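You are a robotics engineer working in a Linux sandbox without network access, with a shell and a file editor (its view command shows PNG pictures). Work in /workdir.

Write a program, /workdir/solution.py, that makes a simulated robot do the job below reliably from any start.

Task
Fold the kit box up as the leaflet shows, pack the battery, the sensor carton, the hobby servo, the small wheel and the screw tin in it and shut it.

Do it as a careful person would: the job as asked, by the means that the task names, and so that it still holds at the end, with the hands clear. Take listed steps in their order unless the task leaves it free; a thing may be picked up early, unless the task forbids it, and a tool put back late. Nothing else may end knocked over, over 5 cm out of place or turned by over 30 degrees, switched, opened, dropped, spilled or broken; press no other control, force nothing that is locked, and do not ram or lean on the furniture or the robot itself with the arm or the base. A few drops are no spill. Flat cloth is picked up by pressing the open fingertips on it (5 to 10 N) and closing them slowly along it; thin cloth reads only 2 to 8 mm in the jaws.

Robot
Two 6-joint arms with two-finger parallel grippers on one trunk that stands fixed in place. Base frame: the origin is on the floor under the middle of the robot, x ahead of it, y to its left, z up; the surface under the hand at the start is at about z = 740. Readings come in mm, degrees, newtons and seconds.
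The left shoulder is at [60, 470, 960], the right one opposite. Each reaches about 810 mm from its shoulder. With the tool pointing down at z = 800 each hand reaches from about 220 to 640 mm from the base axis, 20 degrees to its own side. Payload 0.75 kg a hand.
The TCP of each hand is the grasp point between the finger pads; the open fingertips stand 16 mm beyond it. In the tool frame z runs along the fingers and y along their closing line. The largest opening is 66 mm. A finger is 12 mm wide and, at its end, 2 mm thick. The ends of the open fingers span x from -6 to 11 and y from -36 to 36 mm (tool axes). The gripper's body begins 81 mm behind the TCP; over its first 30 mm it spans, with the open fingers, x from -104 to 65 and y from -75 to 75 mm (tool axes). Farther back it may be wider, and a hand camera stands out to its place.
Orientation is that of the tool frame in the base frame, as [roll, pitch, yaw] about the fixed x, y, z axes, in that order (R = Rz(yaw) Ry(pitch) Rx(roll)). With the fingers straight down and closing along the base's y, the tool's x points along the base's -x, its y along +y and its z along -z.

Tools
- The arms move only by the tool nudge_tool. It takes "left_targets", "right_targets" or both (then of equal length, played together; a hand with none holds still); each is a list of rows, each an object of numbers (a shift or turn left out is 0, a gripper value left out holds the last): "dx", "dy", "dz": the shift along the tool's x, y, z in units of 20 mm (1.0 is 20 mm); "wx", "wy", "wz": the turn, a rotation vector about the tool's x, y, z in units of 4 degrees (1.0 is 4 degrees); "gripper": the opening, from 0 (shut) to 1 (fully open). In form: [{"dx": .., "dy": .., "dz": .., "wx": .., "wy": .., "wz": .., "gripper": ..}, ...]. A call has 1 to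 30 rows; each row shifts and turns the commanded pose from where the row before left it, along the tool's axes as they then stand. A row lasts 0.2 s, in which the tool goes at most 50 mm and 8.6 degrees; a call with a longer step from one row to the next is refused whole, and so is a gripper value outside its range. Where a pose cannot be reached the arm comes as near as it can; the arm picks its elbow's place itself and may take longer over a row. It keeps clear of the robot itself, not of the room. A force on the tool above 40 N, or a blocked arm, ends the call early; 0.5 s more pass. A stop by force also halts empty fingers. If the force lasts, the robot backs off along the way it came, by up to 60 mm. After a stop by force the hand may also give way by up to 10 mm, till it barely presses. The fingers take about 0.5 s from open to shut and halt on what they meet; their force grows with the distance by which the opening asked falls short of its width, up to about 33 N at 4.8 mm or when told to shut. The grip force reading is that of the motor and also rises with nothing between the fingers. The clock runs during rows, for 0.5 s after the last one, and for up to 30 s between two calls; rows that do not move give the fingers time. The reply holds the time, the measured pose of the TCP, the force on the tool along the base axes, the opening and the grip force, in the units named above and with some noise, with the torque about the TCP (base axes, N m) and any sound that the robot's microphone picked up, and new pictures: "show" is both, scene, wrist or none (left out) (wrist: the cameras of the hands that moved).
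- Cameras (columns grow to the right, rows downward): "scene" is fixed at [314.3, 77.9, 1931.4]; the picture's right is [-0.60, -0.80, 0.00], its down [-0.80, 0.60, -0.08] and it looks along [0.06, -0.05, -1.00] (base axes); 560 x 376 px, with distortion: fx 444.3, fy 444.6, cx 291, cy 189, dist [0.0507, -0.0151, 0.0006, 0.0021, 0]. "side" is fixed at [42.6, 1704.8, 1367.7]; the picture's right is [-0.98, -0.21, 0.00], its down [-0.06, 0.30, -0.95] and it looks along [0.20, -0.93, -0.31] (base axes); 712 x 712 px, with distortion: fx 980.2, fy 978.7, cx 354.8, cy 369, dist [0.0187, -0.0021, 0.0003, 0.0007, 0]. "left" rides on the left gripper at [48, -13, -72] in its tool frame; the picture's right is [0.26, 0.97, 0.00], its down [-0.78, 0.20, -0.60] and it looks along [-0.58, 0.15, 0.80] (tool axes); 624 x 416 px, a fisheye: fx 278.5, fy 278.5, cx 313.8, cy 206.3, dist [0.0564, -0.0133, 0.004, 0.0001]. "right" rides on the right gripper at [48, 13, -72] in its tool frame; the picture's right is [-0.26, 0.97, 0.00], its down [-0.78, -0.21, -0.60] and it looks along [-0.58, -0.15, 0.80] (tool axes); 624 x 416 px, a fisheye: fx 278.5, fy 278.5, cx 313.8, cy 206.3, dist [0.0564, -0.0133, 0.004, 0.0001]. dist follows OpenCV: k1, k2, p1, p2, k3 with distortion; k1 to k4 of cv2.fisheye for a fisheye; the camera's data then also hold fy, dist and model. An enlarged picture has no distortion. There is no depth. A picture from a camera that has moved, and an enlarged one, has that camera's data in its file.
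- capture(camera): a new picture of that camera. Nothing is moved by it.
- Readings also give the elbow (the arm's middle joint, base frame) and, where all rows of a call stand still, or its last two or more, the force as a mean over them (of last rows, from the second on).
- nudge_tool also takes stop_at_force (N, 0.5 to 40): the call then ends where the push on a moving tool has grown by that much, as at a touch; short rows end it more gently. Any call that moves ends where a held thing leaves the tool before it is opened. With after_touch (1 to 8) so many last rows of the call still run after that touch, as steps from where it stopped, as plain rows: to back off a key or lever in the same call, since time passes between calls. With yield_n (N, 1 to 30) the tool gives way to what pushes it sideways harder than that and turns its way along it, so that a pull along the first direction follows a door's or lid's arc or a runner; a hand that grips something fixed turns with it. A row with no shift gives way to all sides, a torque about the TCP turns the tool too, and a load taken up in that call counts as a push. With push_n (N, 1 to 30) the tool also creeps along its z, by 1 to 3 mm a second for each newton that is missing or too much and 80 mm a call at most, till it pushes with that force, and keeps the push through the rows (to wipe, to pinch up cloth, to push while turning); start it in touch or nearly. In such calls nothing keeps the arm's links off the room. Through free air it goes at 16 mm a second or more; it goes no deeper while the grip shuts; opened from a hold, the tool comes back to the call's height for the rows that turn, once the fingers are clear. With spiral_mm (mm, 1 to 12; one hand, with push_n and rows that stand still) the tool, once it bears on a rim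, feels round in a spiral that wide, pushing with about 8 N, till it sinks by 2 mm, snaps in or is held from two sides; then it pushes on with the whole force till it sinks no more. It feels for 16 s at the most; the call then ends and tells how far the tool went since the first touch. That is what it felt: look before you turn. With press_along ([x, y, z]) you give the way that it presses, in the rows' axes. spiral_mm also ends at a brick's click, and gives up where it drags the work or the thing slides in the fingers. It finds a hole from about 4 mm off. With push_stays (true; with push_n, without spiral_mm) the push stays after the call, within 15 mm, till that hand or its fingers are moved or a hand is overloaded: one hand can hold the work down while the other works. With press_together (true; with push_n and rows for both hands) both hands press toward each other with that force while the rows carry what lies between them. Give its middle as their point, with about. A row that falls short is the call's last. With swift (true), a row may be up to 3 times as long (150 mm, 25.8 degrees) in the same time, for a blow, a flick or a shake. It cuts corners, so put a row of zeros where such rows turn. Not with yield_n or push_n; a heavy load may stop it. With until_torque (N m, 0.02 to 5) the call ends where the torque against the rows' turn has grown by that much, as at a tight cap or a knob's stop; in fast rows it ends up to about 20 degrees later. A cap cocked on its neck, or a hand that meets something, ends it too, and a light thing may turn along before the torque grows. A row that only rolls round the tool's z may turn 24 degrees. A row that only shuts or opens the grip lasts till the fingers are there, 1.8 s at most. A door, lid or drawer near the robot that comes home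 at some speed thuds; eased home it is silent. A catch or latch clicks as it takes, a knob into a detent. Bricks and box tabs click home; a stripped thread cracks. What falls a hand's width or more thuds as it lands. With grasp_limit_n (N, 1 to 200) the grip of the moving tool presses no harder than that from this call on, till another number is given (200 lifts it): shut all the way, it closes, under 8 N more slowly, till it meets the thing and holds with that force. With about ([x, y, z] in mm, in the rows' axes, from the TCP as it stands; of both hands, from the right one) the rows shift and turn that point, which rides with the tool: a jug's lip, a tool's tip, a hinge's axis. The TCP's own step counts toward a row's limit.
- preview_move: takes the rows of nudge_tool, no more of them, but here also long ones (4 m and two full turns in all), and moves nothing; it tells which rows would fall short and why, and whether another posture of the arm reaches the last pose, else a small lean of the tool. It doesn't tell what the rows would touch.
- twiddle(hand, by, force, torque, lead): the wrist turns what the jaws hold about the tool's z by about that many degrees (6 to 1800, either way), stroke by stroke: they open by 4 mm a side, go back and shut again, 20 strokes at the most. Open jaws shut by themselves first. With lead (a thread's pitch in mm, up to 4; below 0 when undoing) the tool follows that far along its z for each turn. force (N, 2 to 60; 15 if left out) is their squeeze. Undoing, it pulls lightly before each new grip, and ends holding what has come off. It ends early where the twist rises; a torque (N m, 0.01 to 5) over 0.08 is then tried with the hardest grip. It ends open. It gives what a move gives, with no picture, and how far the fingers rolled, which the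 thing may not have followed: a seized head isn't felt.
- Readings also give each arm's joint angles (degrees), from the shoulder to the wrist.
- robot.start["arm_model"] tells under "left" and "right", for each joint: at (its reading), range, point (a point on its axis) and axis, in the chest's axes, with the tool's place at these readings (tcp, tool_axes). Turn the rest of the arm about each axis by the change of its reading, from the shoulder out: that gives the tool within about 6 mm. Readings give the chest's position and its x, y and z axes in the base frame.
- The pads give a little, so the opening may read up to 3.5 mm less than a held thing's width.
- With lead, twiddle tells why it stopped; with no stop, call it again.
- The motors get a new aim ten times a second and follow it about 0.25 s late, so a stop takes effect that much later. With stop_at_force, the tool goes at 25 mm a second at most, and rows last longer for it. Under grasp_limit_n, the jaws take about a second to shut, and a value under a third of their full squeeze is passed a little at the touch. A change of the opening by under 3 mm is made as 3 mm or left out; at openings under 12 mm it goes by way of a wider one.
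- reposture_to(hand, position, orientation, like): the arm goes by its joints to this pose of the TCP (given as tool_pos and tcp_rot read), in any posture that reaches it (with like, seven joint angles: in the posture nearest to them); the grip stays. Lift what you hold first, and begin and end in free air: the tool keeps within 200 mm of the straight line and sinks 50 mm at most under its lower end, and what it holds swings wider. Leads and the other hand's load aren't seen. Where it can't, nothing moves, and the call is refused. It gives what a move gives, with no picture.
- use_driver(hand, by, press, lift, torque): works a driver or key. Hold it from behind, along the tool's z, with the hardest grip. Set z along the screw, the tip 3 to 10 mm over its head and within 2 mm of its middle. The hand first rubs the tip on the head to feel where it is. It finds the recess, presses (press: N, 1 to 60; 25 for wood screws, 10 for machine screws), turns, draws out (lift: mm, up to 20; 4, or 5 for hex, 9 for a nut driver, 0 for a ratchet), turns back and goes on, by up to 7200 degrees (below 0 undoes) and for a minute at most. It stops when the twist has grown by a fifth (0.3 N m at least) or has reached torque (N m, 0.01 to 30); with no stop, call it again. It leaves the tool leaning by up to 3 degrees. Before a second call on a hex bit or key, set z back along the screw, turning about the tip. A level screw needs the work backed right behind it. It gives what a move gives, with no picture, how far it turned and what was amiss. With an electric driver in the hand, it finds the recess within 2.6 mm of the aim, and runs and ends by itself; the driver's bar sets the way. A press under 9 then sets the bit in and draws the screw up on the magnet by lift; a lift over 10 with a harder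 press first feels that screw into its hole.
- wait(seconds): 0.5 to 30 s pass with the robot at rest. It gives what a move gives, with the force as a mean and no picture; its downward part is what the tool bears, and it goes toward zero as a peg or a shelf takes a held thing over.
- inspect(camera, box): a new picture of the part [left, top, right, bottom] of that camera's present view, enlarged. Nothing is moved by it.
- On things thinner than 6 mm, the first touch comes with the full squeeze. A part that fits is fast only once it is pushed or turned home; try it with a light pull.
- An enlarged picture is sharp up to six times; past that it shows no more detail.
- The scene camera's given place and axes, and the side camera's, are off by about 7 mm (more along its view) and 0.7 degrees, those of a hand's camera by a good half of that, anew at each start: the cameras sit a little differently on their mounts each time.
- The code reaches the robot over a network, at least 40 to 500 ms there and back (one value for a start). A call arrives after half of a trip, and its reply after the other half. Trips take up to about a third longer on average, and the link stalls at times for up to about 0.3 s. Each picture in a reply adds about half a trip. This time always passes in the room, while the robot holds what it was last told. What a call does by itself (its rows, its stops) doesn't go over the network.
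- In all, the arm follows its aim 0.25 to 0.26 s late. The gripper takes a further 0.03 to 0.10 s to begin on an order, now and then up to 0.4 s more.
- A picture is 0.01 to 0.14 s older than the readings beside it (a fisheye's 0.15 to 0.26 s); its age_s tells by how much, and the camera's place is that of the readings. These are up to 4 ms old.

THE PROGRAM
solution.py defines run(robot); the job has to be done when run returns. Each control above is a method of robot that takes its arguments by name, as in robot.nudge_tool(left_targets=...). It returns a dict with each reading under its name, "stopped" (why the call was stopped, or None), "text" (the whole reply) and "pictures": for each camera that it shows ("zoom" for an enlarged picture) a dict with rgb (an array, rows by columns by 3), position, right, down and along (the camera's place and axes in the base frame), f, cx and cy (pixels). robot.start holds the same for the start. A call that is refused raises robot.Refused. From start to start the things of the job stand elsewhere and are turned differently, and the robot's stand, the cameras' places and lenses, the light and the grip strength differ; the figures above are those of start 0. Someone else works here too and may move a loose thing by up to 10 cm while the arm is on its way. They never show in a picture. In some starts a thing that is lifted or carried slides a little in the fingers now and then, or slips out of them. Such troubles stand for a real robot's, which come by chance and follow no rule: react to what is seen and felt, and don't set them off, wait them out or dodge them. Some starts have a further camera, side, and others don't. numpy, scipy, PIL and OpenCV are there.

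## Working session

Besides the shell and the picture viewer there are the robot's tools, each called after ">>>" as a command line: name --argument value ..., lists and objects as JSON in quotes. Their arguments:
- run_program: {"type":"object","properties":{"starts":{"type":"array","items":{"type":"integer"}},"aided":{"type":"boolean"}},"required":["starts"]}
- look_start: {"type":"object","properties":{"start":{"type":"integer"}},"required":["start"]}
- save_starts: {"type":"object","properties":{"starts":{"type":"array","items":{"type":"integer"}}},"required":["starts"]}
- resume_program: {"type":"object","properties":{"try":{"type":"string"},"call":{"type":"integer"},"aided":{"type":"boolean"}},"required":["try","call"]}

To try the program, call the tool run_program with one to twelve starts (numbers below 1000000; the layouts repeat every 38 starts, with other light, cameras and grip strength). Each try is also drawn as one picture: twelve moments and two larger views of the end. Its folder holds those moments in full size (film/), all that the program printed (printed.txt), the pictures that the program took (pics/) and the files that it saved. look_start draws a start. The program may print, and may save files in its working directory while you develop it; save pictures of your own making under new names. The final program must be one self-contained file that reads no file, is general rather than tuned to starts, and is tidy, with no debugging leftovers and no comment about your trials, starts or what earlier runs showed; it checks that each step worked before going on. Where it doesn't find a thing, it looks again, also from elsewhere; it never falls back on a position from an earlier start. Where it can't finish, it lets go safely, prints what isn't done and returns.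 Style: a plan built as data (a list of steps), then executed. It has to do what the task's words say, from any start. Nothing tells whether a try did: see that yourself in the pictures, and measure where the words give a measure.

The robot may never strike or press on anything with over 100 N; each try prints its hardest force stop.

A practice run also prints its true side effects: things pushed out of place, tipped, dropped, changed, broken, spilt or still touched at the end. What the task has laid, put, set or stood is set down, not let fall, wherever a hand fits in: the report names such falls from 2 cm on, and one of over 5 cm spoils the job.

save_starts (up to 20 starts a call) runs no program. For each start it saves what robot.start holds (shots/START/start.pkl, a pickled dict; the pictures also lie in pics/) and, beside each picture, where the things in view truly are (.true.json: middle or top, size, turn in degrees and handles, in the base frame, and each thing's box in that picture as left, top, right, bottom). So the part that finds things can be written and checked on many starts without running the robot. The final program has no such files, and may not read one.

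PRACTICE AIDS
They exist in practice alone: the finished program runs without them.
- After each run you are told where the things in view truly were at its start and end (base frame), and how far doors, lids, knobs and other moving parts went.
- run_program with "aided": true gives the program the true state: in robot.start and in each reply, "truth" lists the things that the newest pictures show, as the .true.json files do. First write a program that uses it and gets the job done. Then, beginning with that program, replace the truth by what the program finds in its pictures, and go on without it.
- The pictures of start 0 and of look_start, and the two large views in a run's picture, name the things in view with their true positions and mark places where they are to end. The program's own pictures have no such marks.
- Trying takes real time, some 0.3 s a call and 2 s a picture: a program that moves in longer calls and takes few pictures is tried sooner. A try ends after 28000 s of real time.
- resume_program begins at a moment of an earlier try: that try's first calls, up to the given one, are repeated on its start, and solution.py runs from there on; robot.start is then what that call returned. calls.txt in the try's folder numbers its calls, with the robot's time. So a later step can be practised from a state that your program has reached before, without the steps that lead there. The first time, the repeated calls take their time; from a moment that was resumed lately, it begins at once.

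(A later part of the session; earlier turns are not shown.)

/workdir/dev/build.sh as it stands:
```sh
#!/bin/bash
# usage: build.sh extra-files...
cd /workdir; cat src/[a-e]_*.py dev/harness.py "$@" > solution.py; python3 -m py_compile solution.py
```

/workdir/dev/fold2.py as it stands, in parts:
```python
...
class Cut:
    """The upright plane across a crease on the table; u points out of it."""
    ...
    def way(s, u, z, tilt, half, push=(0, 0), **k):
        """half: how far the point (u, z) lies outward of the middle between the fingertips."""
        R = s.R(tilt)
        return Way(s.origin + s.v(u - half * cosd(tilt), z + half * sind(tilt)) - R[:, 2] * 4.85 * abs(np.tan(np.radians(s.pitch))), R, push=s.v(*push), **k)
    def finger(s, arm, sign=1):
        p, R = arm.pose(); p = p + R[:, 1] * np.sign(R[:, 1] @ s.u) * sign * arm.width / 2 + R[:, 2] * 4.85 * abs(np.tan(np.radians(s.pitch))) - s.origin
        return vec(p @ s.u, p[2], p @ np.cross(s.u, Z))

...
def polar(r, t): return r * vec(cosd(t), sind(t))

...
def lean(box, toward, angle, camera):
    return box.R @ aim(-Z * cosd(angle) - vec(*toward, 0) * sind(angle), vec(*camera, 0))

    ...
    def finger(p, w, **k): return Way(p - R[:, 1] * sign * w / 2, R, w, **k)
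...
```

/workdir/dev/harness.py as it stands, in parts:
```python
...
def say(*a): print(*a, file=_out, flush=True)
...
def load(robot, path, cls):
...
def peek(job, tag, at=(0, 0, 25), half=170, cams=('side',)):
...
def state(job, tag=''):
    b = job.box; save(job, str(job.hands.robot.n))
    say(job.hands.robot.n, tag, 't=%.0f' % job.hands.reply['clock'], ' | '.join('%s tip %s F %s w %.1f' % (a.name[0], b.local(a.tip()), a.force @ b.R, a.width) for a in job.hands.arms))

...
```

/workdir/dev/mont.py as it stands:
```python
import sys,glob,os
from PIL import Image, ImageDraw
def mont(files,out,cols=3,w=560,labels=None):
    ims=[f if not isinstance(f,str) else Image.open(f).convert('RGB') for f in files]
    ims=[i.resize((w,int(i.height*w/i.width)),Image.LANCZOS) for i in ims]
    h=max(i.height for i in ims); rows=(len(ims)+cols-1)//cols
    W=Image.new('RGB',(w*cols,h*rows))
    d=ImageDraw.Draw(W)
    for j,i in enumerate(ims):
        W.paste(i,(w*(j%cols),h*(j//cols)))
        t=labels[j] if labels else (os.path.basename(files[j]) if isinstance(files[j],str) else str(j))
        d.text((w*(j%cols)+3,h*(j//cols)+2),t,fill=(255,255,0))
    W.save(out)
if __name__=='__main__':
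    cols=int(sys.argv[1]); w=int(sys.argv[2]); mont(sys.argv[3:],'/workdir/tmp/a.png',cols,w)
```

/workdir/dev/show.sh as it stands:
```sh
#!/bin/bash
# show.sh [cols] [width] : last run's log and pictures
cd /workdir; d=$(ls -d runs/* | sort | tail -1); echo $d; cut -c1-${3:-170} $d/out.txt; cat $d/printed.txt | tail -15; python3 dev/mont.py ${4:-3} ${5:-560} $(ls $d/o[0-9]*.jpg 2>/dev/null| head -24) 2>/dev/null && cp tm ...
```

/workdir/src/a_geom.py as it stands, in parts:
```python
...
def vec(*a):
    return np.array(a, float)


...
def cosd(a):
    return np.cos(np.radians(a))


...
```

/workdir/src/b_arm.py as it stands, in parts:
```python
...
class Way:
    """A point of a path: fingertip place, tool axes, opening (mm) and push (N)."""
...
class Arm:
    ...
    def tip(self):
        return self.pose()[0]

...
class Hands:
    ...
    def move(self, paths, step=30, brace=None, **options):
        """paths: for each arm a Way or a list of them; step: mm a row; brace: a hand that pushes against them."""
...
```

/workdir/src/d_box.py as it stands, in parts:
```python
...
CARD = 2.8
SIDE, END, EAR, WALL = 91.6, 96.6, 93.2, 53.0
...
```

```bash
cd /workdir && cat src/c_cam.py src/d_box.py src/e_track.py; cat dev/e22.py; cat runs/039_start0/out.txt | cut -c1-220
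```

```text
# ---------------------------------------------------------------- pictures

class View:
    """One picture with its lens and its place; p and R may be replaced by better values."""

    def __init__(self, pic):
        self.p = np.array(pic['position'], float)
        self.R = nearest_rotation(np.column_stack([pic['right'], pic['down'], pic['along']]))
        self.f, self.c = vec(pic['f'], pic.get('fy', pic['f'])), vec(pic['cx'], pic['cy'])
        self.model, self.k = pic.get('model'), pic.get('dist')
        self.rgb = cv2.GaussianBlur(pic['rgb'].astype(np.float32), (0, 0), .7)
        self.size = vec(*pic['rgb'].shape[1::-1])
        red, blue = self.rgb[..., 0], self.rgb[..., 2]
        self.red, self.blueness = red.copy(), (blue - red) / (blue + red + 20)
        dark = (self.rgb.max(2) < .3 * np.percentile(red, 97)) & (blue < 1.25 * red + 4)
        dark = cv2.morphologyEx(dark.astype(np.float32), cv2.MORPH_OPEN, np.ones((9, 9)))
        self.hidden = cv2.dilate(dark, np.ones((11, 11)))
        self.arm = None

    def lens(self, Q):
        """Pixels of points given in the camera's axes."""
        k = self.k
        if self.model == 'fisheye':
            r = np.hypot(Q[..., 0], Q[..., 1]) + 1e-9
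            t = np.arctan2(r, Q[..., 2])
            m = Q[..., :2] * (t * np.polyval([k[3], k[2], k[1], k[0], 1], t * t) / r)[..., None]
        else:
            m = Q[..., :2] / np.maximum(Q[..., 2:], 1e-6)
            if self.model:
                x, y = m[..., 0], m[..., 1]
                r2 = np.minimum(x * x + y * y, 2)
                g = np.polyval([k[4], k[1], k[0], 1], r2)
                m = np.stack([x * g + 2 * k[2] * x * y + k[3] * (r2 + 2 * x * x),
                              y * g + 2 * k[3] * x * y + k[2] * (r2 + 2 * y * y)], -1)
        return m * self.f + self.c

    def project(self, P):
        return self.lens((P - self.p) @ self.R)

    def rays(self, uv):
        uv = np.array(uv, float).reshape(-1, 2)
        m = (uv - self.c) / self.f
        if self.model == 'fisheye':
            d, k = np.linalg.norm(m, axis=1) + 1e-9, self.k
            t = d
            for _ in range(8):
                t = d / np.polyval([k[3], k[2], k[1], k[0], 1], t * t)
            return np.c_[m * (np.sin(t) / d)[:, None], np.cos(t)] @ self.R.T
        Q = np.c_[m, np.ones(len(m))]
        for _ in range(6):
            Q[:, :2] += (uv - self.lens(Q)) / self.f
        return unit(Q) @ self.R.T

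    def on_level(self, uv, z):
        d = self.rays(uv)
        return self.p + d * ((z - self.p[2]) / np.minimum(d[:, 2], -1e-3))[:, None]

    def inside(self, uv, rim=3):
        return np.all((uv > rim) & (uv < self.size - 1 - rim), axis=-1)

    def sample(self, image, uv):
        flat = uv.reshape(len(uv), -1, 2).astype(np.float32)
        out = cv2.remap(image, flat[..., 0], flat[..., 1], cv2.INTER_LINEAR, borderValue=0)
        return out.reshape(uv.shape[:-1] + image.shape[2:])

    def ride_on(self, arm):
        """Notes the arm's state and the camera's given place in the tool's axes."""
        tcp, R = arm.reading
        self.arm, self.q, self.width = arm, arm.q.copy(), arm.width
        self.seat = R.T @ (self.p - tcp) - TIP, R.T @ self.R
        self.place()
        return self

    def in_tool(self, mount):
        D = rot(mount[3:])
        return D @ self.seat[0] + mount[:3], D @ self.seat[1]

    def place(self):
        (p, R), (cp, cR) = self.arm.fk(self.q), self.in_tool(self.arm.mount)
        self.p, self.R = p + R @ cp, R @ cR

    def across(self, P, along, outward):
        """Pixels of edge points and the picture's direction across the edge, pointing outward."""
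        u = self.project(P)
        t = self.project(P + along * .5) - u
        n = unit(np.c_[t[:, 1], -t[:, 0]])
        return u, n * np.sign(((self.project(P + outward * .5) - u) * n).sum(1))[:, None]


def card_edges(view, u, n, reach):
    """Looks across each edge point for the step from white card to blue table."""
    s = np.arange(-reach - 4, reach + 4.1, .5)
    uv = u[:, None] + s[None, :, None] * n[:, None]
    red, blue = view.sample(view.red, uv), view.sample(view.blueness, uv)
    i, k = np.arange(8, len(s) - 8), np.arange(len(u))
    before, step, after = (red[:, i - 2 + d] - red[:, i + 2 + d] for d in (-1, 0, 1))
    good = ((np.maximum(blue[:, i + 5], blue[:, i + 8]) > blue[:, i - 6] + .1) & (red[:, i - 6] > 50)
            & (step > .12 * red[:, i - 6]) & (step >= before) & (step >= after))
    score = np.where(good, np.log(np.maximum(step, 1)) - np.abs(s[i]) / reach, -9)
    j = score.argmax(1)
    a, b, c = before[k, j], step[k, j], after[k, j]
    off = s[i[j]] + .25 * (c - a) / np.maximum(2 * b - a - c, 1e-3)
    return (score[k, j] > -9) & view.inside(u), u + off[:, None] * n


def finger_lines(width):
    """Points, directions and inner points of the fingers' silhouette near their tips (from TIP)."""
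    P, T, inner = [], [], []
    for s in (1, -1):
        near, far, back = (vec(x, s * (width / 2 + e), 16.88) for x, e in ((8.2, .12), (-1.54, .12), (8.2, 2.55)))
        for a, b, parts in ((near, far, np.linspace(.2, .8, 5)),
                            (far, far + 40 * vec(-.35, s * .09, -1), np.linspace(.08, 1, 10)),
                            (back, back + 30 * vec(.21, s * .42, -1), np.linspace(.1, 1, 10))):
            for t in parts:
                P.append(a + t * (b - a))
                T.append(unit(b - a))
                inner.append(vec(0, s * (width / 2 + 3), 0))
    return np.array(P) - TIP, np.array(T), np.array(inner) - TIP


def fit_mount(views):
    """How a hand's camera sits on its mount, from the outline of the open fingers."""
    def pixels(view, mount, P):
        p, R = view.in_tool(mount)
        return view.lens((P - p) @ R)

    mount = np.zeros(6)
    for reach in (25, 25, 15, 8, 4, 3):
        found = []
        for view in views:
            P, T, inner = finger_lines(view.width)
            u = pixels(view, mount, P)
            t = pixels(view, mount, P + T) - u
            n = unit(np.c_[t[:, 1], -t[:, 0]])
            n *= np.sign(((u - pixels(view, mount, inner)) * n).sum(1))[:, None]
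            s = np.arange(-reach - 3, reach + 3.1, .5)
            light = view.sample(view.rgb, u[:, None] + s[None, :, None] * n[:, None]).max(2)
            i, k, root = np.arange(6, len(s) - 6), np.arange(len(u)), np.sqrt(light)
            step = np.where(light[:, i - 5] < 90, root[:, i + 2] - root[:, i - 2], 0)
            j = step.argmax(1)
            slope = np.stack([light[k, i[j] + d + 1] - light[k, i[j] + d - 1] for d in range(-4, 5)], 1).clip(0)
            off = s[i[j]] + .5 * (slope @ np.arange(-4, 5)) / (slope.sum(1) + 1e-6)
            good = step[k, j] > 1.5
            found.append((view, P[good], (u + off[:, None] * n)[good], n[good]))

        def misses(m):
            edge = [((pixels(v, m, P) - u) * n).sum(1) / max(.4, reach / 6) for v, P, u, n in found]
            return np.r_[np.concatenate(edge) / np.sqrt(len(views)), m[:3] / 6, m[3:] / .4]

        mount = least_squares(misses, mount, loss='soft_l1', f_scale=.5).x
    return mount


# ---------------------------------------------------------------- the kit box
# Box axes: origin on the table under the floor's middle, y toward the lid, z up.

CARD = 2.8
SIDE, END, EAR, WALL = 91.6, 96.6, 93.2, 53.0
ROLL, LID_END, WING = 156.3, 332.4, 87.0


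def mirrored(half):
    return np.array(list(half) + [(-x, y) for x, y in half[::-1]], float)


def make_panels():
    """name: (parent, point on the crease, direction away from it, outline when flat)."""
    panels = {
        'floor': (None, None, None, mirrored([(SIDE, -END), (SIDE, END)])),
        'front': ('floor', (0, -END), (0, -1), mirrored([(92.3, -END - WALL), (92.3, -101.7), (90.8, -END)])),
        'top': ('front', (0, -END - WALL), (0, -1), mirrored([(87.9, -ROLL), (88.3, -END - WALL)])),
        'inner': ('top', (0, -ROLL), (0, -1), mirrored(
            [(33, -206.4), (35.7, -209.4), (65.7, -209.4), (68.5, -206.4), (84.9, -206.4), (87.9, -ROLL)])),
        'back': ('floor', (0, END), (0, 1), mirrored([(90.8, END), (90.8, END + WALL)])),
        'lid': ('back', (0, END + WALL), (0, 1), mirrored([(WING, END + WALL), (WING, LID_END)])),
        'flap': ('lid', (0, LID_END), (0, 1), mirrored([(81.6, LID_END), (69.7, 375.8)]))}
    ear = np.array([(94.5, EAR), (141.6, EAR), (141.6, 132), (131.5, 152.4), (94.5, 152.4)])
    wall = np.array([(SIDE, -EAR), (143.3, -EAR), (143.3, EAR), (SIDE, EAR)])
    wing = np.array([(WING, 155.8), (95, 157.6), (103, 162.8), (113, 173.4), (122.3, 187.5), (131, 204.8),
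                     (131.4, 307.4), (WING, 325)])
    for s in (1, -1):
        panels['side', s] = 'floor', (s * SIDE, 0), (s, 0), (wall * (s, 1))[::s]
        panels['front ear', s] = ('side', s), (0, -EAR), (0, -1), (ear * (s, -1))[::-s]
        panels['back ear', s] = ('side', s), (0, EAR), (0, 1), (ear * (s, 1))[::s]
        panels['wing', s] = 'lid', (s * WING, 0), (s, 0), (wing * (s, 1))[::s]
    return panels


PANELS = make_panels()
SLOTS = [np.array([(x - 18.5, -92), (x - 18.5, -87.2), (x + 18.5, -87.2), (x + 18.5, -92)]) for x in (50.1, -50.1)]


def in_outline(outline, xy):
    """Which of the points lie inside a polygon."""
    a, b = outline[:, None], np.roll(outline, -1, 0)[:, None]
    spans = (a[..., 1] > xy[:, 1]) != (b[..., 1] > xy[:, 1])
    at = a[..., 0] + (xy[:, 1] - a[..., 1]) * (b[..., 0] - a[..., 0]) / (b[..., 1] - a[..., 1] + 1e-9)
    return (spans & (xy[:, 0] < at)).sum(0) % 2 == 1


def edge_points(outline, step=5.0):
    """Points along an outline with their outward directions."""
    P, N = [], []
    for a, b in zip(outline, np.roll(outline, -1, 0)):
        length = np.linalg.norm(b - a)
        if length > 9:
            t = (b - a) / length
            for s in np.linspace(3, length - 3, max(1, int(length / step))):
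                P.append(a + s * t)
                N.append((t[1], -t[0]))
    return np.array(P), np.array(N)


def blank_rim():
    """Points on the upper rim of the flat blank where the table shows beside it."""
    P, N = map(np.vstack, zip(*[edge_points(o) for o in [p[3] for p in PANELS.values()] + SLOTS]))
    free = ~np.any([in_outline(p[3], P + 4 * N) for p in PANELS.values()], 0)
    free |= np.any([in_outline(o, P + N) for o in SLOTS], 0)
    return np.c_[P, np.full(len(P), CARD)][free], np.c_[N, np.zeros(len(N))][free]


RIM, RIM_OUT = blank_rim()


class Box:
    """Where the box lies and how far each crease is folded."""

    def __init__(self, x, y, yaw):
        self.at = vec(x, y, yaw)
        self.fold = {name: 0.0 for name in PANELS}

    @property
    def R(self):
        return rot(Z * self.at[2])

    @property
    def origin(self):
        return vec(self.at[0], self.at[1], TABLE)

    def point(self, *p):
        return np.asarray(p[0] if len(p) == 1 else p, float) @ self.R.T + self.origin

    def local(self, P):
        return (P - self.origin) @ self.R

    def frames(self, fold=None):
        """For each panel the turn and shift from its flat place to its folded one, in box axes."""
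        fold, out = {**self.fold, **(fold or {})}, {}
        for name, (parent, crease, away, _) in PANELS.items():
            if parent is None:
                out[name] = np.eye(3), np.zeros(3)
                continue
            R, t = out[parent]
            D, pivot = rot(vec(away[1], -away[0], 0) * fold[name]), vec(*crease, CARD / 2)
            out[name] = R @ D, R @ (pivot - D @ pivot) + t
        return out


def find_blank(view, cell=4.0):
    """The flat blank in a picture from above, by matching its shape with what is not table."""
    xs, ys = np.arange(-150, 1000, cell), np.arange(-700, 700, cell)
    grid = np.stack(np.broadcast_arrays(xs[:, None], ys[None], TABLE + CARD), -1)
    uv = view.project(grid)
    rgb, blue = view.sample(view.rgb, uv), view.sample(view.blueness, uv)
    on_top = (grid[..., 0] > 230) & (grid[..., 0] < 700) & (np.abs(grid[..., 1]) < 550) & (rgb.max(2) > 25)
    split = np.mean(np.percentile(blue[on_top], [12, 75]))
    table = (blue > split) & (rgb[..., 2] > rgb[..., 1])
    near = cv2.blur(rgb[..., 2] * table, (61, 61)) / (cv2.blur(table.astype(np.float32), (61, 61)) + 1e-3)
    white = ~table & (rgb.min(2) > .6 * rgb.max(2)) & (rgb.max(2) > near)
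    shown = (white.astype(np.float32) - table).astype(np.float32)
    half, best = int(330 / cell), (-np.inf,)
    for yaw in np.arange(0, 360, 2.):
        R, shape = rot(Z * yaw)[:2, :2], np.zeros((2 * half + 1,) * 2, np.uint8)
        for panel in PANELS.values():
            corners = ((panel[3] - (0, 83)) @ R.T / cell + half)[:, ::-1]
            cv2.fillPoly(shape, [np.round(corners * 16).astype(np.int32)], 1, shift=4)
        ring = cv2.dilate(shape, np.ones((9, 9), np.uint8)) - shape
        core = cv2.erode(shape, np.ones((9, 9), np.uint8))
        pattern = shape - .8 * core - ring.astype(np.float32)
        score = cv2.matchTemplate(shown, pattern.astype(np.float32), cv2.TM_CCORR) / np.abs(pattern).sum()
        i, j = np.unravel_index(score.argmax(), score.shape)
        if score[i, j] > best[0]:
            best = score[i, j], vec(xs[i + half], ys[j + half]) - R @ (0, 83), yaw
    return Box(*best[1], best[2]), best[0]


class Sight:
    """A camera's place in box axes as found from edge points, and how sure it is."""

    def __init__(self, view, box, P, u, n):
        self.view, self.count = view, len(P)
        self.p, self.R = box.local(view.p), box.R.T @ view.R

        def edge(x):
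            return ((view.lens((P - self.p - x[:3]) @ (rot(x[3:]) @ self.R)) - u) * n).sum(1)

        J = np.column_stack([edge(e * .01) - edge(e * 0) for e in np.eye(6)]) / .01
        doubt = np.linalg.inv(J.T @ J + 1e-3 * np.eye(6)) + np.diag([.7 ** 2] * 3 + [.2 ** 2] * 3)
        self.weights = np.linalg.cholesky(np.linalg.inv(doubt)).T

    def miss(self, box):
        self.view.place()
        return np.r_[box.local(self.view.p) - self.p, rotvec(box.R.T @ self.view.R @ self.R.T)]


def fit_view(view, box, reaches, spread):
    """Moves a view until the flat blank's rim lies on the picture's; returns the edge points found."""
    P, N = box.point(RIM), RIM_OUT @ box.R.T
    p0, R0, x = view.p, view.R, np.zeros(6)
    pivot = p0 if view.arm is None else view.arm.fk(view.q)[0]

    def put(x):
        view.p, view.R = pivot + rot(x[3:]) @ (p0 - pivot) + x[:3], rot(x[3:]) @ R0

    def misses(x):
        put(x)
        edge = ((view.project(P[good]) - u[good]) * n[good]).sum(1)
        return np.r_[edge / max(.4, reach / 5), x[:3] / spread[0], x[3:] / spread[1]]

    for reach in reaches:
        guess, n = view.across(P, np.cross(N, Z), N)
        good, u = card_edges(view, guess, n, reach)
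        x = least_squares(misses, x, loss='cauchy', x_scale=[1, 1, 1, .3, .3, .3]).x
        put(x)
    good &= np.abs(((view.project(P) - u) * n).sum(1)) < .8
    return Sight(view, box, RIM[good], u[good], n[good])


def calibrate(box, sights):
    """Fits the arms' joint offsets and the blank's place to what the hands' cameras saw of it."""
    arms = list({sight.view.arm: None for sight in sights})
    at0, mounts = box.at.copy(), [arm.mount.copy() for arm in arms]
    spread = np.r_[[1.2, 1.2, 1.2, 2.5, 2.5, 2.5], [.1, .25, .5, .5], [1.5] * 3, [.7] * 3, [.3] * 3]

    def misses(x):
        box.at = at0 + x[:3]
        for arm, mount, y in zip(arms, mounts, x[3:].reshape(-1, 19)):
            arm.offset, arm.droop, arm.shift, arm.mount = y[:6], np.r_[0, y[6:10], 0], y[10:13], mount + y[13:]
        return np.concatenate([x / np.r_[30, 30, 2, np.tile(spread, len(arms))]]
                              + [sight.weights @ sight.miss(box) for sight in sights])

    fit = least_squares(misses, np.zeros(3 + 19 * len(arms)), loss='soft_l1', f_scale=2, max_nfev=15)
    return np.sqrt(np.mean(misses(fit.x)[len(fit.x):] ** 2))


def panel_rims():
    """Points along every panel's outline, flat: panel's number, place, outward direction, whether it is a cut."""
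    index, P, N = [], [], []
    for i, (name, panel) in enumerate(PANELS.items()):
        for outline in [panel[3]] + (SLOTS if name == 'floor' else []):
            p, n = edge_points(outline)
            index, P, N = index + [i] * len(p), P + list(p), N + list(n)
    P, N = np.array(P), np.array(N)
    cut = ~np.any([in_outline(p[3], P + .5 * N) for p in PANELS.values()], 0)
    cut |= np.any([in_outline(o, P + .5 * N) for o in SLOTS], 0)
    return np.array(index), np.c_[P, np.full(len(P), CARD / 2)], np.c_[N, np.zeros(len(N))], cut


RIM_PANEL, RIM_AT, RIM_AWAY, RIM_CUT = panel_rims()


def placed(box):
    """Turn and shift of every panel in the base frame."""
    R, t = map(np.array, zip(*box.frames().values()))
    return box.R @ R, box.point(t)


def first_hit(frames, eye, rays):
    """How far each ray goes before it meets card."""
    best = np.full(len(rays), np.inf)
    for R, t, panel in zip(*frames, PANELS.values()):
        o, d = (eye - t) @ R, rays @ R
        with np.errstate(divide='ignore', invalid='ignore'):
            far = np.nan_to_num((CARD / 2 - o[2]) / d[:, 2], posinf=-1, neginf=-1)
        hit = (far > 0) & in_outline(panel[3], o[:2] + d[:, :2] * far[:, None])
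        best = np.where(hit, np.minimum(best, far), best)
    return best


def visible_rims(view, box):
    """The rim points that should show as an edge of a white face: numbers, flat places, pixels, normals."""
    frames = placed(box)
    R, t = frames[0][RIM_PANEL], frames[1][RIM_PANEL]
    mid, away, normal = np.einsum('nij,nj->ni', R, RIM_AT) + t, np.einsum('nij,nj->ni', R, RIM_AWAY), R[:, :, 2]
    facing = (unit(view.p - mid) * normal).sum(1)
    flat = RIM_AT + np.sign(facing)[:, None] * Z * CARD / 2
    P = np.einsum('nij,nj->ni', R, flat) + t
    u, n = view.across(P, np.cross(away, normal), away)
    keep = np.flatnonzero(view.inside(u) & (np.abs(facing) > .12) & (unit(P - view.p) @ view.R[:, 2] > .2))
    P, u, n = P[keep], u[keep], n[keep]
    far = np.linalg.norm(P - view.p, axis=1)
    cut_face = ((view.project(2 * mid[keep] - P) - u) * n).sum(1) * RIM_CUT[keep]
    clear = first_hit(frames, view.p, view.rays(u - 3 * n)) > far - 3 - 2 / np.abs(facing[keep]) - far * .015
    table = np.isinf(first_hit(frames, view.p, view.rays(u + (2 + cut_face.clip(0))[:, None] * n)))
    good = clear & (table | (cut_face > 1.2)) & (view.sample(view.hidden, u) < .5)
    return keep[good], flat[keep][good], u[good], n[good]


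def white_edges(view, u, n, reach):
    """Looks across each point for the nearest strong fall from white card to anything darker."""
    s = np.arange(-reach - 3, reach + 3.1, .5)
    uv = u[:, None] + s[None, :, None] * n[:, None]
    red, hidden = view.sample(view.red, uv), view.sample(view.hidden, uv)
    i, k = np.arange(6, len(s) - 6), np.arange(len(u))
    before, step, after = (red[:, i - 2 + d] - red[:, i + 2 + d] for d in (-1, 0, 1))
    share = step / (red[:, i - 4] + 15)
    good = (share > .13) & (step >= before) & (step >= after) & (hidden[:, i] < .5) & view.inside(uv[:, i])
    score = np.where(good, np.log(share.clip(.01, .3)) - np.abs(s[i]) / reach, -9)
    j = score.argmax(1)
    a, b, c = before[k, j], step[k, j], after[k, j]
    off = s[i[j]] + .25 * (c - a) / np.maximum(2 * b - a - c, 1e-3)
    return score[k, j] > -9, u + off[:, None] * n


def track(box, views, creases=(), reaches=(24, 14, 8, 4, 2.5)):
    """Fits the box's place and these creases' angles to the pictures; returns, by panel, rim points met and sought."""
    at0, fold0, eyes = box.at.copy(), [box.fold[c] for c in creases], [(v.p, v.R) for v in views]
    spread = np.r_[20, 20, 5, np.full(len(creases), 20), np.tile([.5, .5, .5, .2, .2, .2], len(views))]
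    x = np.zeros(len(spread))

    def put(x):
        box.at = at0 + x[:3]
        box.fold.update(zip(creases, fold0 + x[3:3 + len(creases)]))
        for view, (p, R), y in zip(views, eyes, x[3 + len(creases):].reshape(-1, 6)):
            view.p, view.R = p + y[:3], rot(y[3:]) @ R

    def edges():
        R, t = placed(box)
        return np.concatenate([((v.project(np.einsum('nij,nj->ni', R[i], flat) + t[i]) - u) * n).sum(1)
                               for v, i, flat, u, n in found])

    def misses(x):
        put(x)
        return np.r_[edges() / max(.7, reach / 5), 3 * x / spread]

    for reach in reaches:
        found, sought = [], np.zeros(len(PANELS))
        for view in views:
            keep, flat, guess, n = visible_rims(view, box)
            if len(keep):
                good, u = white_edges(view, guess, n, reach)
                found.append((view, RIM_PANEL[keep][good], flat[good], u[good], n[good]))
                sought += np.bincount(RIM_PANEL[keep], minlength=len(PANELS))
        if not found:
            return {name: (0, 0) for name in PANELS}
        x = least_squares(misses, x, loss='cauchy', x_scale=np.minimum(spread, 1), max_nfev=8).x
        put(x)
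    met = np.bincount(np.concatenate([f[1] for f in found])[np.abs(edges()) < 1.2], minlength=len(PANELS))
    return dict(zip(PANELS, zip(met, sought)))
def run(robot):
    job = load(robot, '035_start0/ck_11.pkl', Job)
    H, box = job.hands, job.box; F, K = H.arms; P = box.point
    sides = [('side', 1), ('side', -1)]
    for s in (1, -1):
        name = ('side', s)
        def cut(): return Cut(box, (s * SIDE, -50), (s, 0), (0, -1), 12 if s > 0 else 15)
        H.move({F: cut().way(50, 70, 0, 33, dwell=1)}, show='wrist'); look(job, [F], [('side', 1)] if s < 0 else [], 'pre')
        for _ in range(3):
            pinch(job, F, cut(), 51.7, box.fold[name], 32); box.fold[name] += 11; look(job, [F], [name], 'p1')
            if box.fold[name] > 16: break
        ways, back = flap_ways(cut(), 51.7, 186, box.fold[name], 150, H=6, press=8); gaps(job, F, K, ways + back)
        H.move({F: ways}, brace=K); set_crease(job, F, K, cut(), ways[-1], 153); peek(job, 'most'); state(job, 'most')
        H.move({F: back}, brace=K); box.fold.update({name: 91, ('front ear', s): -28, ('back ear', s): -28})
        H.move({F: Way(P(0, -110, 120), cut().R(0), dwell=1)}, show='wrist'); look(job, [F], [name, ('front ear', s), ('back ear', s)], 'rel')
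    state(job, 'sides')
    for s in (-1, 1):
        name = ('front ear', s); R = Cut(box, (s * SIDE, -60), (s, 0), (0, -1), 20).R(6)
        ways, back = ear_ways(box, s, -1, R, -45, 146, tip=14); gaps(job, F, K, ways + back)
        H.move({F: ways}, step=20, brace=K); H.call('wait', seconds=4); state(job, 'ear'); say(F.goal[0] - F.tip()); peek(job, 'ear', (s * 60, -90, 30), 110)
        H.move({F: back}, step=20, brace=K); box.fold[name] = 85
        H.move({F: Way(P(0, -150, 130), R, 66, dwell=1)}, show='wrist'); look(job, [F], sides + [name], 'rel')
    peek(job, 'end'); state(job, 'end')
   hand gap 37.0
50 ear t=128 l tip [-39.1 -68.   18.8] F [ 2.9 -2.6  1.3] w 30.8 | r tip [ 2.4 49.1  3.7] F [-1.5  0.1 23.8] w 0.0
[-3.7 -0.8 -3.2]
51 ear side Lback_ear=-43 Lfront_ear=148 Lside=89 Rback_ear=-37 Rside=93 box [406.0, 50.0, 741.0] -179.0
   hand gap 47.0
55 ear t=142 l tip [ 38.  -64.1  16.8] F [ 1.4 -2.4  1.2] w 30.0 | r tip [ 2.2 48.9  3.9] F [-0.6 -0.8 24.2] w 0.0
[ 2.7  3.  -1.2]
56 ear side Lfront_ear=86 Lside=87 Rback_ear=-37 Rfront_ear=152 Rside=86 box [406.0, 50.0, 741.0] -179.0
58 look rel [404.8  45.2 179.9] moved [-0.2 -0.4 -0. ] Rside=82(1/14) Lside=86(41/50) Rfront_ear=97(3/20) Lfront_ear=87(7/27) all 146/235 0.2s | Lback_ear=-43 Lfront_ear=86 Lside=87 Rback_ear=-37 Rfront_ear=88 Rside=82 b
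58 ears t=146 l tip [   0.4 -149.8  130.3] F [ 0.7  0.5 -2.5] w 65.9 | r tip [ 1.9 48.5  3.8] F [-0.7 -1.2 26.5] w 0.0
61 look pre [406.   46.1 180. ] moved [1.2 0.8 0.1]  all 66/80 0.1s | Lback_ear=-43 Lfront_ear=86 Lside=87 Rback_ear=-37 Rside=82 box [406.0, 50.0, 741.0] -179.0
  land [57.1  1.  -1.3] [-8.4  3.3 -1.5] [-0.4  1.  26. ]
  shut [47.8  0.7 -1.8] [-8.8  2.9 -1.6] [-0.4  0.6 21.3] 56.7 12.4
  turn [33.2 38.5 -1.4] [-7.5  4.6 -1.1] [-0.7  0.7 17.4] 52.9 12.2
66 look pin [405.4  44.  180. ] moved [-0.7 -2.1  0. ] inner=14(38/38) all 44/51 0.1s | inner_wall=13 Lback_ear=-43 Lfront_ear=86 Rback_ear=-37 Rfront_ear=88 Rside=82 wall_top=2 box [406.0, 50.0, 741.0] -179.0
66 pin t=165 l tip [  -1.5 -182.1   46.4] F [-2.5  2.3 -1.6] w 64.8 | r tip [ 2.9 66.6  3.5] F [ 3.1  4.4 28. ] w 0.0
  up [53.9 81.8 -2.7] [-1.5  3.8 -0.7]
68 up side front_wall=42 inner_wall=27 Lback_ear=-42 Lfront_ear=86 Rback_ear=-37 Rfront_ear=88 Rside=82 wall_top=10 box [406.0, 50.0, 741.0] -179.0
   hand gap 48.0
  over [-23.8  92.7  -2.4] [ 1.7 -0.9  0.9] [ 2.5  2.2 -2.4]
70 over side front_wall=90 inner_wall=27 Lback_ear=-42 Lfront_ear=90 Rback_ear=-37 Rfront_ear=91 Rside=82 wall_top=10 box [406.0, 50.0, 741.0] -179.0
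72 look rel [407.2  46.1 179.9] moved [ 1.8  2.1 -0.1] front=44(8/8) inner=15(33/38) all 84/105 0.2s | front_wall=44 inner_wall=15 Lback_ear=-42 Lfront_ear=86 Lside=87 Rback_ear=-37 Rside=82 wall_top=2 box [406.0, 50.0, 
72 up t=179 l tip [   1.1 -152.1  133.5] F [ 2.7 -1.2  0. ] w 64.8 | r tip [ 4.8 69.   3.5] F [-0.8 -0.5 25.9] w 0.0
   hand gap 109.0
0 [-27.6  82.7  -2.4] [31.7 56.5 -2.3] [ 1.9 -5.   4.7] 64.8 0.0 [ 2.4  1.5 -0.8]
74 r0 side front_wall=90 inner_wall=34 Lback_ear=-42 Lfront_ear=90 Rback_ear=-37 Rfront_ear=91 Rside=82 wall_top=15 box [406.0, 50.0, 741.0] -179.0
74  t=184 l tip [  2.4 -98.6  69.6] F [ 1.9 -5.   4.7] w 64.8 | r tip [ 4.8 68.9  3.6] F [-1.7  1.1 24.6] w 0.0
   hand gap 101.0
1 [-38.8  57.8  -2.7] [16.4 33.6 -3. ] [ 1.1 -1.   5.6] 60.2 1.4 [ 2.8 -0.2  2.6]
76 r1 side front_wall=90 inner_wall=41 Lback_ear=-42 Lfront_ear=90 Rback_ear=-37 Rfront_ear=95 Rside=83 wall_top=53 box [406.0, 50.0, 741.0] -179.0
76  t=186 l tip [  2.8 -85.4  45.7] F [ 1.1 -1.   5.6] w 60.2 | r tip [ 4.7 68.9  3.5] F [-1.8 -2.  25.1] w 0.0
   hand gap 79.0
2 [-26.1  30.    0. ] [ 8.8 20.4 -0.2] [3.3 0.6 5.6] 36.2 1.5 [ 0.1 -6.7  2.3]
78 r2 side front_wall=88 inner_wall=86 Lback_ear=-42 Lfront_ear=89 Rback_ear=-37 Rfront_ear=89 Rside=87 wall_top=64 box [406.0, 50.0, 741.0] -179.0
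78  t=188 l tip [  0.1 -88.   25.2] F [3.3 0.6 5.6] w 36.2 | r tip [ 4.6 69.   3.4] F [-0.3 -3.5 26.4] w 0.0
   hand gap 56.0
3 [-16.8  24.2   0.5] [-0.3 24.   0.5] [ 2.9 -1.1  1.8] 16.5 2.8 [-0.5  2.4 -4.3]
80 r3 side front_wall=89 inner_wall=103 Lback_ear=-42 Lfront_ear=90 Rback_ear=-37 Rfront_ear=90 Rside=88 wall_top=64 box [406.0, 50.0, 741.0] -179.0
80  t=190 l tip [ -0.5 -88.   24.1] F [ 2.9 -1.1  1.8] w 16.5 | r tip [ 4.8 68.9  3.7] F [-0.2 -0.1 24.3] w 0.0
[-9.7 23.7  0.9] [-1.6 23.7  0.9] [ 0.7 -0.  14. ] 8.1 33.5
82 shut side front_wall=90 inner_wall=113 Lback_ear=-42 Lfront_ear=90 Rback_ear=-37 Rfront_ear=90 Rside=88 wall_top=67 box [407.0, 50.0, 741.0] -179.0
82  t=192 l tip [ -0.9 -91.   23.7] F [ 0.7 -0.  14. ] w 8.1 | r tip [ 4.9 69.   3.6] F [-1.4 -2.1 21.5] w 0.0
83 look end [410.1  38.9 180. ] moved [ 2.8 -7.2  0.1]  all 39/70 0.1s | front_wall=51 inner_wall=60 Lback_ear=-42 Lfront_ear=86 Lside=88 Rback_ear=-37 Rside=88 wall_top=36 box [407.0, 50.0, 741.0] -179.0
84 end side front_wall=51 inner_wall=60 Lback_ear=-42 Lfront_ear=86 Lside=88 Rback_ear=-37 Rside=88 wall_top=36 box [407.0, 50.0, 741.0] -179.0
84 end t=195 l tip [  3.8 -67.2 131.2] F [ 2.6 -2.6  0.5] w 65.9 | r tip [ 7.9 61.8  3.7] F [-0.2 -0.8 24.2] w 0.0
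```

View /workdir/tmp/a.png

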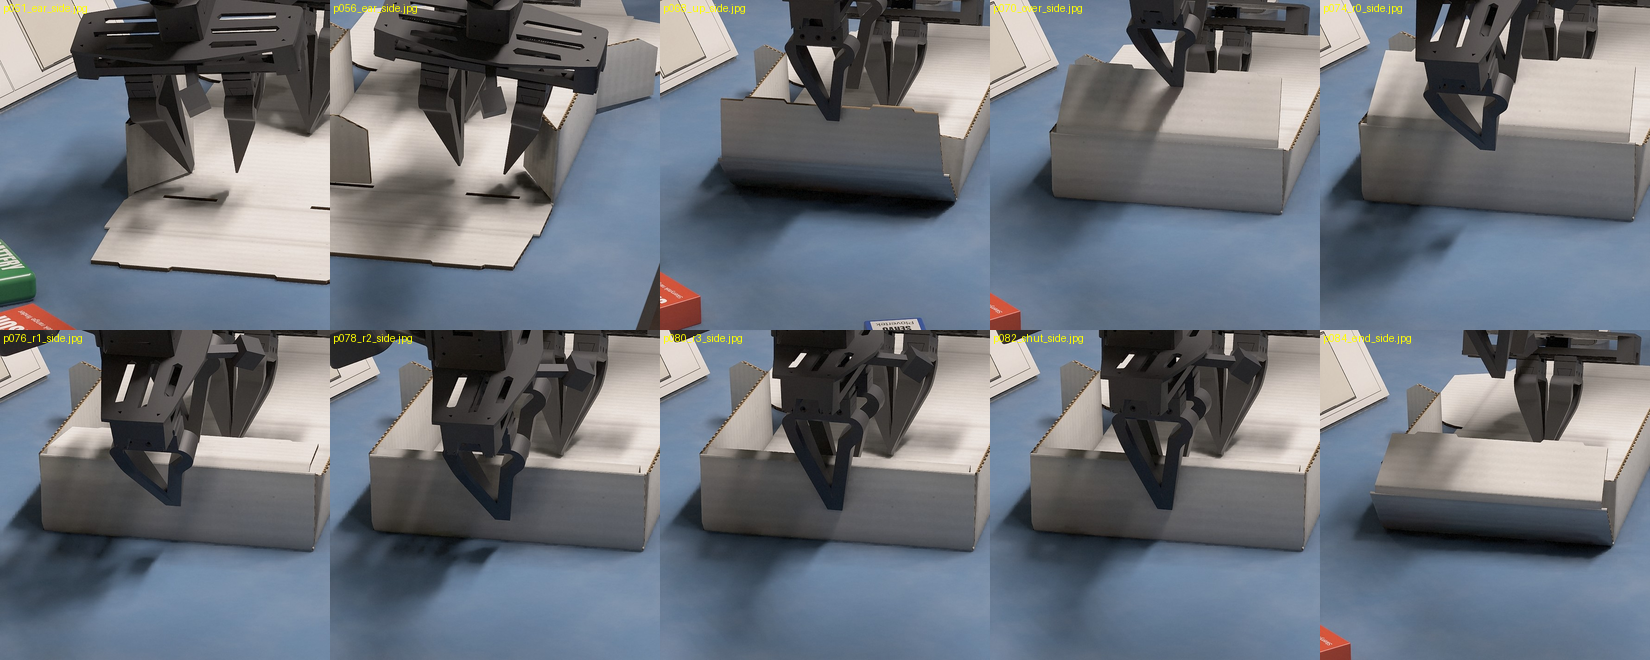

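```bash
cd /workdir && cat > dev/e26.py <<'EOF'
def run(robot):
    job = load(robot, '039_start0/ck_74.pkl', Job)
    H, box = job.hands, job.box; F, K = H.arms; P = box.point
    cut = Cut(box, (0, -END), (0, -1), (1, 0), 0)
    def at(a, b, r, tilt, N, w=None, drag=0., **k):
        phi = a + b
        q = vec(0, CARD / 2) + polar(WALL, a) + polar(6.7, a + min(b * .62, 95)) + polar(r, phi) + polar(CARD / 2, phi - 90)
        if phi < 155: q = q + (2.3, -1)
        w = w or (2 - q[0]) / cosd(tilt)
        return cut.way(*q, tilt, -w / 2, polar(N, phi + 90) + polar(drag, phi), grip=w, **k)
    parts = [[at(88, 60, 30, 24, 4, 60, step=7), at(88, 75, 22, 24, 8, 52, step=5), at(88, 92, 20, 24, 10, 45, 2, step=5)],
             [at(89, 110, 22, 22, 10, None, 4, step=4), at(90, 135, 28, 16, 8, None, 6, step=4)],
             [at(90, 155, 34, 8, 4, None, 6, step=4), at(90, 170, 38, 0, 0, None, 6, step=4)]]
    for i, ways in enumerate(parts):
        ok = H.move({F: ways}, brace=K, step=15, grasp_limit_n=200); say(i, cut.finger(F, -1), cut.finger(F), F.force @ box.R, F.width, H.reply['left_gripper_force'], ways[-1].p - F.tip()); peek(job, 'r%d' % i, (0, -90, 35), 110); state(job)
        if not ok: return
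    last = at(90, 180, 40, 0, 0, None, 6); last.grip = 0; last.dwell = 3
    H.move({F: last}, step=4); say(cut.finger(F, -1), cut.finger(F), F.force @ box.R, F.width, H.reply['left_gripper_force']); peek(job, 'shut', (0, -90, 35), 110); state(job)
    say(H.reply['text'])
    H.move({F: [Way(last.p, last.R, 30, dwell=2), Way(last.p + Z * 60, last.R, 30), Way(P(0, -60, 130), lean(box, (0, 0), 0, (1, 0)), 66)]}, step=15, show='wrist')
    peek(job, 'end', (0, -90, 35), 130); state(job, 'end')
EOF
dev/build.sh dev/job0.py dev/fold2.py dev/fold3.py dev/e26.py
```

```text
(no output)
```

>>> resume_program --try "039_start0" --call 74 --aided true

```text
start 0: the program ran to its end; ended at 197 s after 10 calls; force stops 0; side effects: kit box is still touched; picture: runs/040_start0/film.png
truly, at the start (base frame, mm): kit box middle [410.0, 48.0, 741.0], turned 179.0 degrees; battery middle [540.0, 304.0, 749.0], turned 128.0 degrees; kit box inside top [410.0, 46.0, 743.0], turned 179.0 degrees; sensor carton middle [483.0, 406.0, 750.0], turned -41.0 degrees; hobby servo middle [301.0, 436.0, 750.0], turned 20.0 degrees; small wheel middle [341.0, -412.0, 750.0], turned 125.0 degrees; screw tin middle [435.0, -381.0, 750.0], turned 57.0 degrees; kit box right back ear middle [289.0, -72.0, 741.0], turned to 0.0 degrees (shut 90.0, open 0.0); kit box back wall middle [407.0, -76.0, 741.0], turned to -0.0 degrees (shut 90.0, open 0.0); kit box right lid wing middle [296.0, -194.0, 741.0], turned to 0.0 degrees (shut 90.0, open 0.0); kit box lid middle [404.0, -194.0, 741.0], turned to 0.0 degrees (shut 90.0, open 0.0); kit box right side middle [292.0, 51.0, 741.0], turned to 0.0 degrees (shut 90.0, open 0.0); kit box wall top middle [414.0, 201.0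, 741.0], turned to -0.0 degrees (shut 90.0, open 0.0); kit box front wall middle [413.0, 171.0, 741.0], turned to -0.0 degrees (shut 90.0, open 0.0); kit box inner wall middle [415.0, 230.0, 741.0], turned to -0.0 degrees (shut 90.0, open 0.0); kit box right front ear middle [295.0, 173.0, 741.0], turned to -0.0 degrees (shut 90.0, open 0.0)
truly, at the end (base frame, mm): kit box middle [407.0, 50.0, 741.0], turned -179.0 degrees; battery middle [540.0, 304.0, 749.0], turned 128.0 degrees; kit box inside top [407.0, 48.0, 743.0], turned -179.0 degrees; sensor carton middle [483.0, 406.0, 750.0], turned -41.0 degrees; hobby servo middle [301.0, 436.0, 750.0], turned 20.0 degrees; small wheel middle [341.0, -412.0, 750.0], turned 125.0 degrees; screw tin middle [435.0, -381.0, 750.0], turned 57.0 degrees; kit box back wall middle [408.0, -73.0, 742.0], turned to 0.4 degrees (shut 90.0, open 0.0); kit box inner wall middle [405.0, 158.0, 803.0], turned to 71.3 degrees (shut 90.0, open 0.0); kit box right back ear middle [298.0, -68.0, 767.0], turned to -37.1 degrees (shut 90.0, open 0.0); kit box right side middle [314.0, 49.0, 768.0], turned to 87.8 degrees (shut 90.0, open 0.0); kit box left back ear middle [520.0, -64.0, 767.0], turned to -42.5 degrees (shut 90.0, open 0.0); kit box wall top middle [405.0, 180.0, 787.0], turned to 27.7 degrees (shut 90.0, open 0.0); kit box left side middle [499.0, 51.0, 768.0], turned to 87.8 degrees (shut 90.0, open 0.0); kit box front wall middle [405.0, 163.0, 762.0], turned to 51.6 degrees (shut 90.0, open 0.0); kit box left front ear middle [469.0, 146.0, 769.0], turned to 85.9 degrees (shut 90.0, open 0.0)
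truly, parts that move: kit box right back ear turns from 90 (shut) to 0 (open) degrees: 0 at the start, -37.2 to 0 on the way, -37.1 at the end; kit box back wall turns from 90 (shut) to 0 (open) degrees: -0 at the start, -0 to 0.4 on the way, 0.4 at the end; kit box right lid wing turns from 90 (shut) to 0 (open) degrees: 0 at the start, 0 to 0 on the way, 0 at the end; kit box lid turns from 90 (shut) to 0 (open) degrees: 0 at the start, 0 to 0 on the way, 0 at the end; kit box right side turns from 90 (shut) to 0 (open) degrees: 0 at the start, 0 to 92.9 on the way, 87.8 at the end; kit box wall top turns from 90 (shut) to 0 (open) degrees: -0 at the start, -0 to 58.2 on the way, 27.7 at the end; kit box front wall turns from 90 (shut) to 0 (open) degrees: -0 at the start, -0.2 to 90.6 on the way, 51.6 at the end; kit box inner wall turns from 90 (shut) to 0 (open) degrees: -0 at the start, -0 to 128.7 on the way, 71.3 at the end
```

```bash
cd /workdir && dev/show.sh 5 330 200
```

```text
runs/040_start0
0 [-25.6  58.   -2.6] [16.1 39.5 -2.7] [ 0.4 -1.   4.7] 45.6 1.1 [2.6 1.6 1.7]
76 r0 side front_wall=84 inner_wall=86 Lback_ear=-42 Lfront_ear=89 Rback_ear=-37 Rfront_ear=88 Rside=82 wall_top=19 box [406.0, 50.0, 741.0] -179.0
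76  t=186 l tip [  2.6 -91.9  48.8] F [ 0.4 -1.   4.7] w 45.6 | r tip [ 4.9 69.   3.5] F [-0.   1.  26.3] w 0.0
1 [-26.   33.2  -2.7] [ 4.  24.8 -2.9] [ 1.9 -0.5  5.1] 31.1 1.8 [ 2.8 -1.7  3.1]
78 r1 side front_wall=90 inner_wall=129 Lback_ear=-42 Lfront_ear=90 Rback_ear=-37 Rfront_ear=90 Rside=86 wall_top=16 box [406.0, 50.0, 741.0] -179.0
78  t=188 l tip [  2.8 -85.6  29. ] F [ 1.9 -0.5  5.1] w 31.1 | r tip [ 4.8 69.   3.5] F [-0.9 -1.8 24.4] w 0.0
2 [-18.   21.2  -2. ] [-1.  21.2 -1.9] [ 2.  -4.3 11. ] 17.0 5.4 [ 2.   3.2 -4.6]
80 r2 side front_wall=91 inner_wall=126 Lback_ear=-42 Lfront_ear=90 Rback_ear=-37 Rfront_ear=90 Rside=87 wall_top=44 box [406.0, 50.0, 741.0] -179.0
80  t=191 l tip [  1.9 -87.1  21.2] F [ 2.  -4.3 11. ] w 17.0 | r tip [ 4.8 69.   3.5] F [-1.3  0.6 25.9] w 0.0
[-9.6 17.1 -2.4] [-1.5 17.1 -2.4] [ 1.6 -0.7 16. ] 8.1 33.2
82 shut side front_wall=90 inner_wall=121 Lback_ear=-42 Lfront_ear=90 Rback_ear=-37 Rfront_ear=90 Rside=88 wall_top=58 box [407.0, 50.0, 741.0] -179.0
82  t=193 l tip [  2.4 -91.   17.1] F [ 1.6 -0.7 16. ] w 8.1 | r tip [ 4.7 69.1  3.4] F [-1.6 -0.8 24.4] w 0.0
clock: 193.2
left_tool_pos: [408.1, 143.5, 773.4]
left_tcp_rot: [178.0, 0.5, 177.7]
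left_force: [-0.7, 0.5, 15.6]
left_mean force: [-1.61, 0.7, 16.01]
left_ft_torque: [0.31, 0.11, 0.03]
left_gripper_width: 8.1
left_gripper_force: 33.2
left_joint angles: [43.9, 40.2, 0.0, 86.1, -2.2, 54.7, 42.9]
left_elbow: [232.0, 304.0, 1151.0]
right_tool_pos: [406.3, -27.1, 761.9]
right_tcp_rot: [179.7, -23.1, 90.1]
right_force: [0.6, 1.2, 25.6]
right_mean force: [1.57, 0.76, 24.43]
right_ft_torque: [-0.01, 0.04, 0.07]
right_gripper_width: 0.0
right_gripper_force: 25.5
right_joint angles: [46.5, 46.8, 0.0, 79.1, 24.9, 39.3, 119.1]
right_elbow: [238.0, -281.9, 1121.9]
left joints allow a turn about the tool's z of: [210.0, -130.0]
chest position: [-0.4, 0.0, 960.2]
chest axes: [[1.0, 0.0, 0.0006], [0.0, 1.0, 0.0], [-0.0006, 0.0, 1.0]]
84 end side front_wall=52 inner_wall=71 Lback_ear=-42 Lfront_ear=86 Lside=88 Rback_ear=-37 Rside=88 wall_top=28 box [407.0, 50.0, 741.0] -179.0
84 end t=196 l tip [  1.5 -59.9 130.6] F [ 2.6 -2.6 -0.2] w 65.9 | r tip [ 4.8 69.1  3.5] F [-1.4 -1.7 24.9] w 0.0
```

```bash
cd /workdir && cat > dev/e26.py <<'EOF'
def run(robot):
    job = load(robot, '039_start0/ck_72.pkl', Job)
    H, box = job.hands, job.box; F, K = H.arms; P = box.point
    cut = Cut(box, (0, -END), (0, -1), (1, 0), 0)
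    def at(a, top, inner, r, tilt, push=(0, 0), w=None, off=0., **k):
        phi = a + top + inner
        q = vec(0, CARD / 2) + polar(WALL, a) + polar(6.7, a + top) + polar(CARD / 2 + off, phi - 90)
        q = q + (polar(r, phi) if phi > 90 else polar(50.1, phi) - (0, 50.1 - r))
        if phi < 155: q = q + (2.3, -1)
        w = w or (2 - q[0]) / cosd(tilt)
        return cut.way(*q, tilt, -w / 2, polar(push[0], phi + 90) + polar(push[1], phi), grip=w, **k)
    first = at(44, 2, 15, 30, 24, w=66, off=9)
    parts = [[Way(first.p + Z * 40, first.R, 66), first, at(44, 2, 15, 30, 24, (1, 0), 66, step=4), at(68, 3, 16, 12, 24, (2.5, 0), 66, step=10), at(86, 8, 18, 12, 24, (4, 0), 66, step=8)],
             [at(89, 35, 20, 14, 24, (9, 3), 60, step=5), at(90, 70, 22, 18, 24, (10, 5), 50, step=4)],
             [at(90, 90, 30, 23, 24, (9, 5), 45, step=4)],
             [at(90, 95, 50, 30, 16, (8, 6), step=4)],
             [at(90, 90, 70, 36, 8, (4, 5), step=4), at(90, 90, 80, 39, 0, (0, 4), step=4)]]
    for i, ways in enumerate(parts):
        ok = H.move({F: ways}, brace=K, step=15, grasp_limit_n=200); say(i, cut.finger(F, -1), cut.finger(F), F.force @ box.R, F.width, H.reply['left_gripper_force'], ways[-1].p - F.tip()); peek(job, 'r%d' % i, (0, -90, 35), 110); state(job)
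        if not ok: return
    last = at(90, 90, 90, 40, 0, (0, 4)); last.grip = 0; last.dwell = 3
    H.move({F: last}, step=4); say(cut.finger(F, -1), cut.finger(F), F.force @ box.R, F.width, H.reply['left_gripper_force']); peek(job, 'shut', (0, -90, 35), 110); state(job)
    H.move({F: [Way(last.p, last.R, 30, dwell=2), Way(last.p + Z * 60, last.R, 30), Way(P(0, -60, 130), lean(box, (0, 0), 0, (1, 0)), 66)]}, step=15, show='wrist')
    peek(job, 'end', (0, -90, 35), 130); state(job, 'end')
EOF
dev/build.sh dev/job0.py dev/fold2.py dev/fold3.py dev/e26.py
```

```text
(no output)
```

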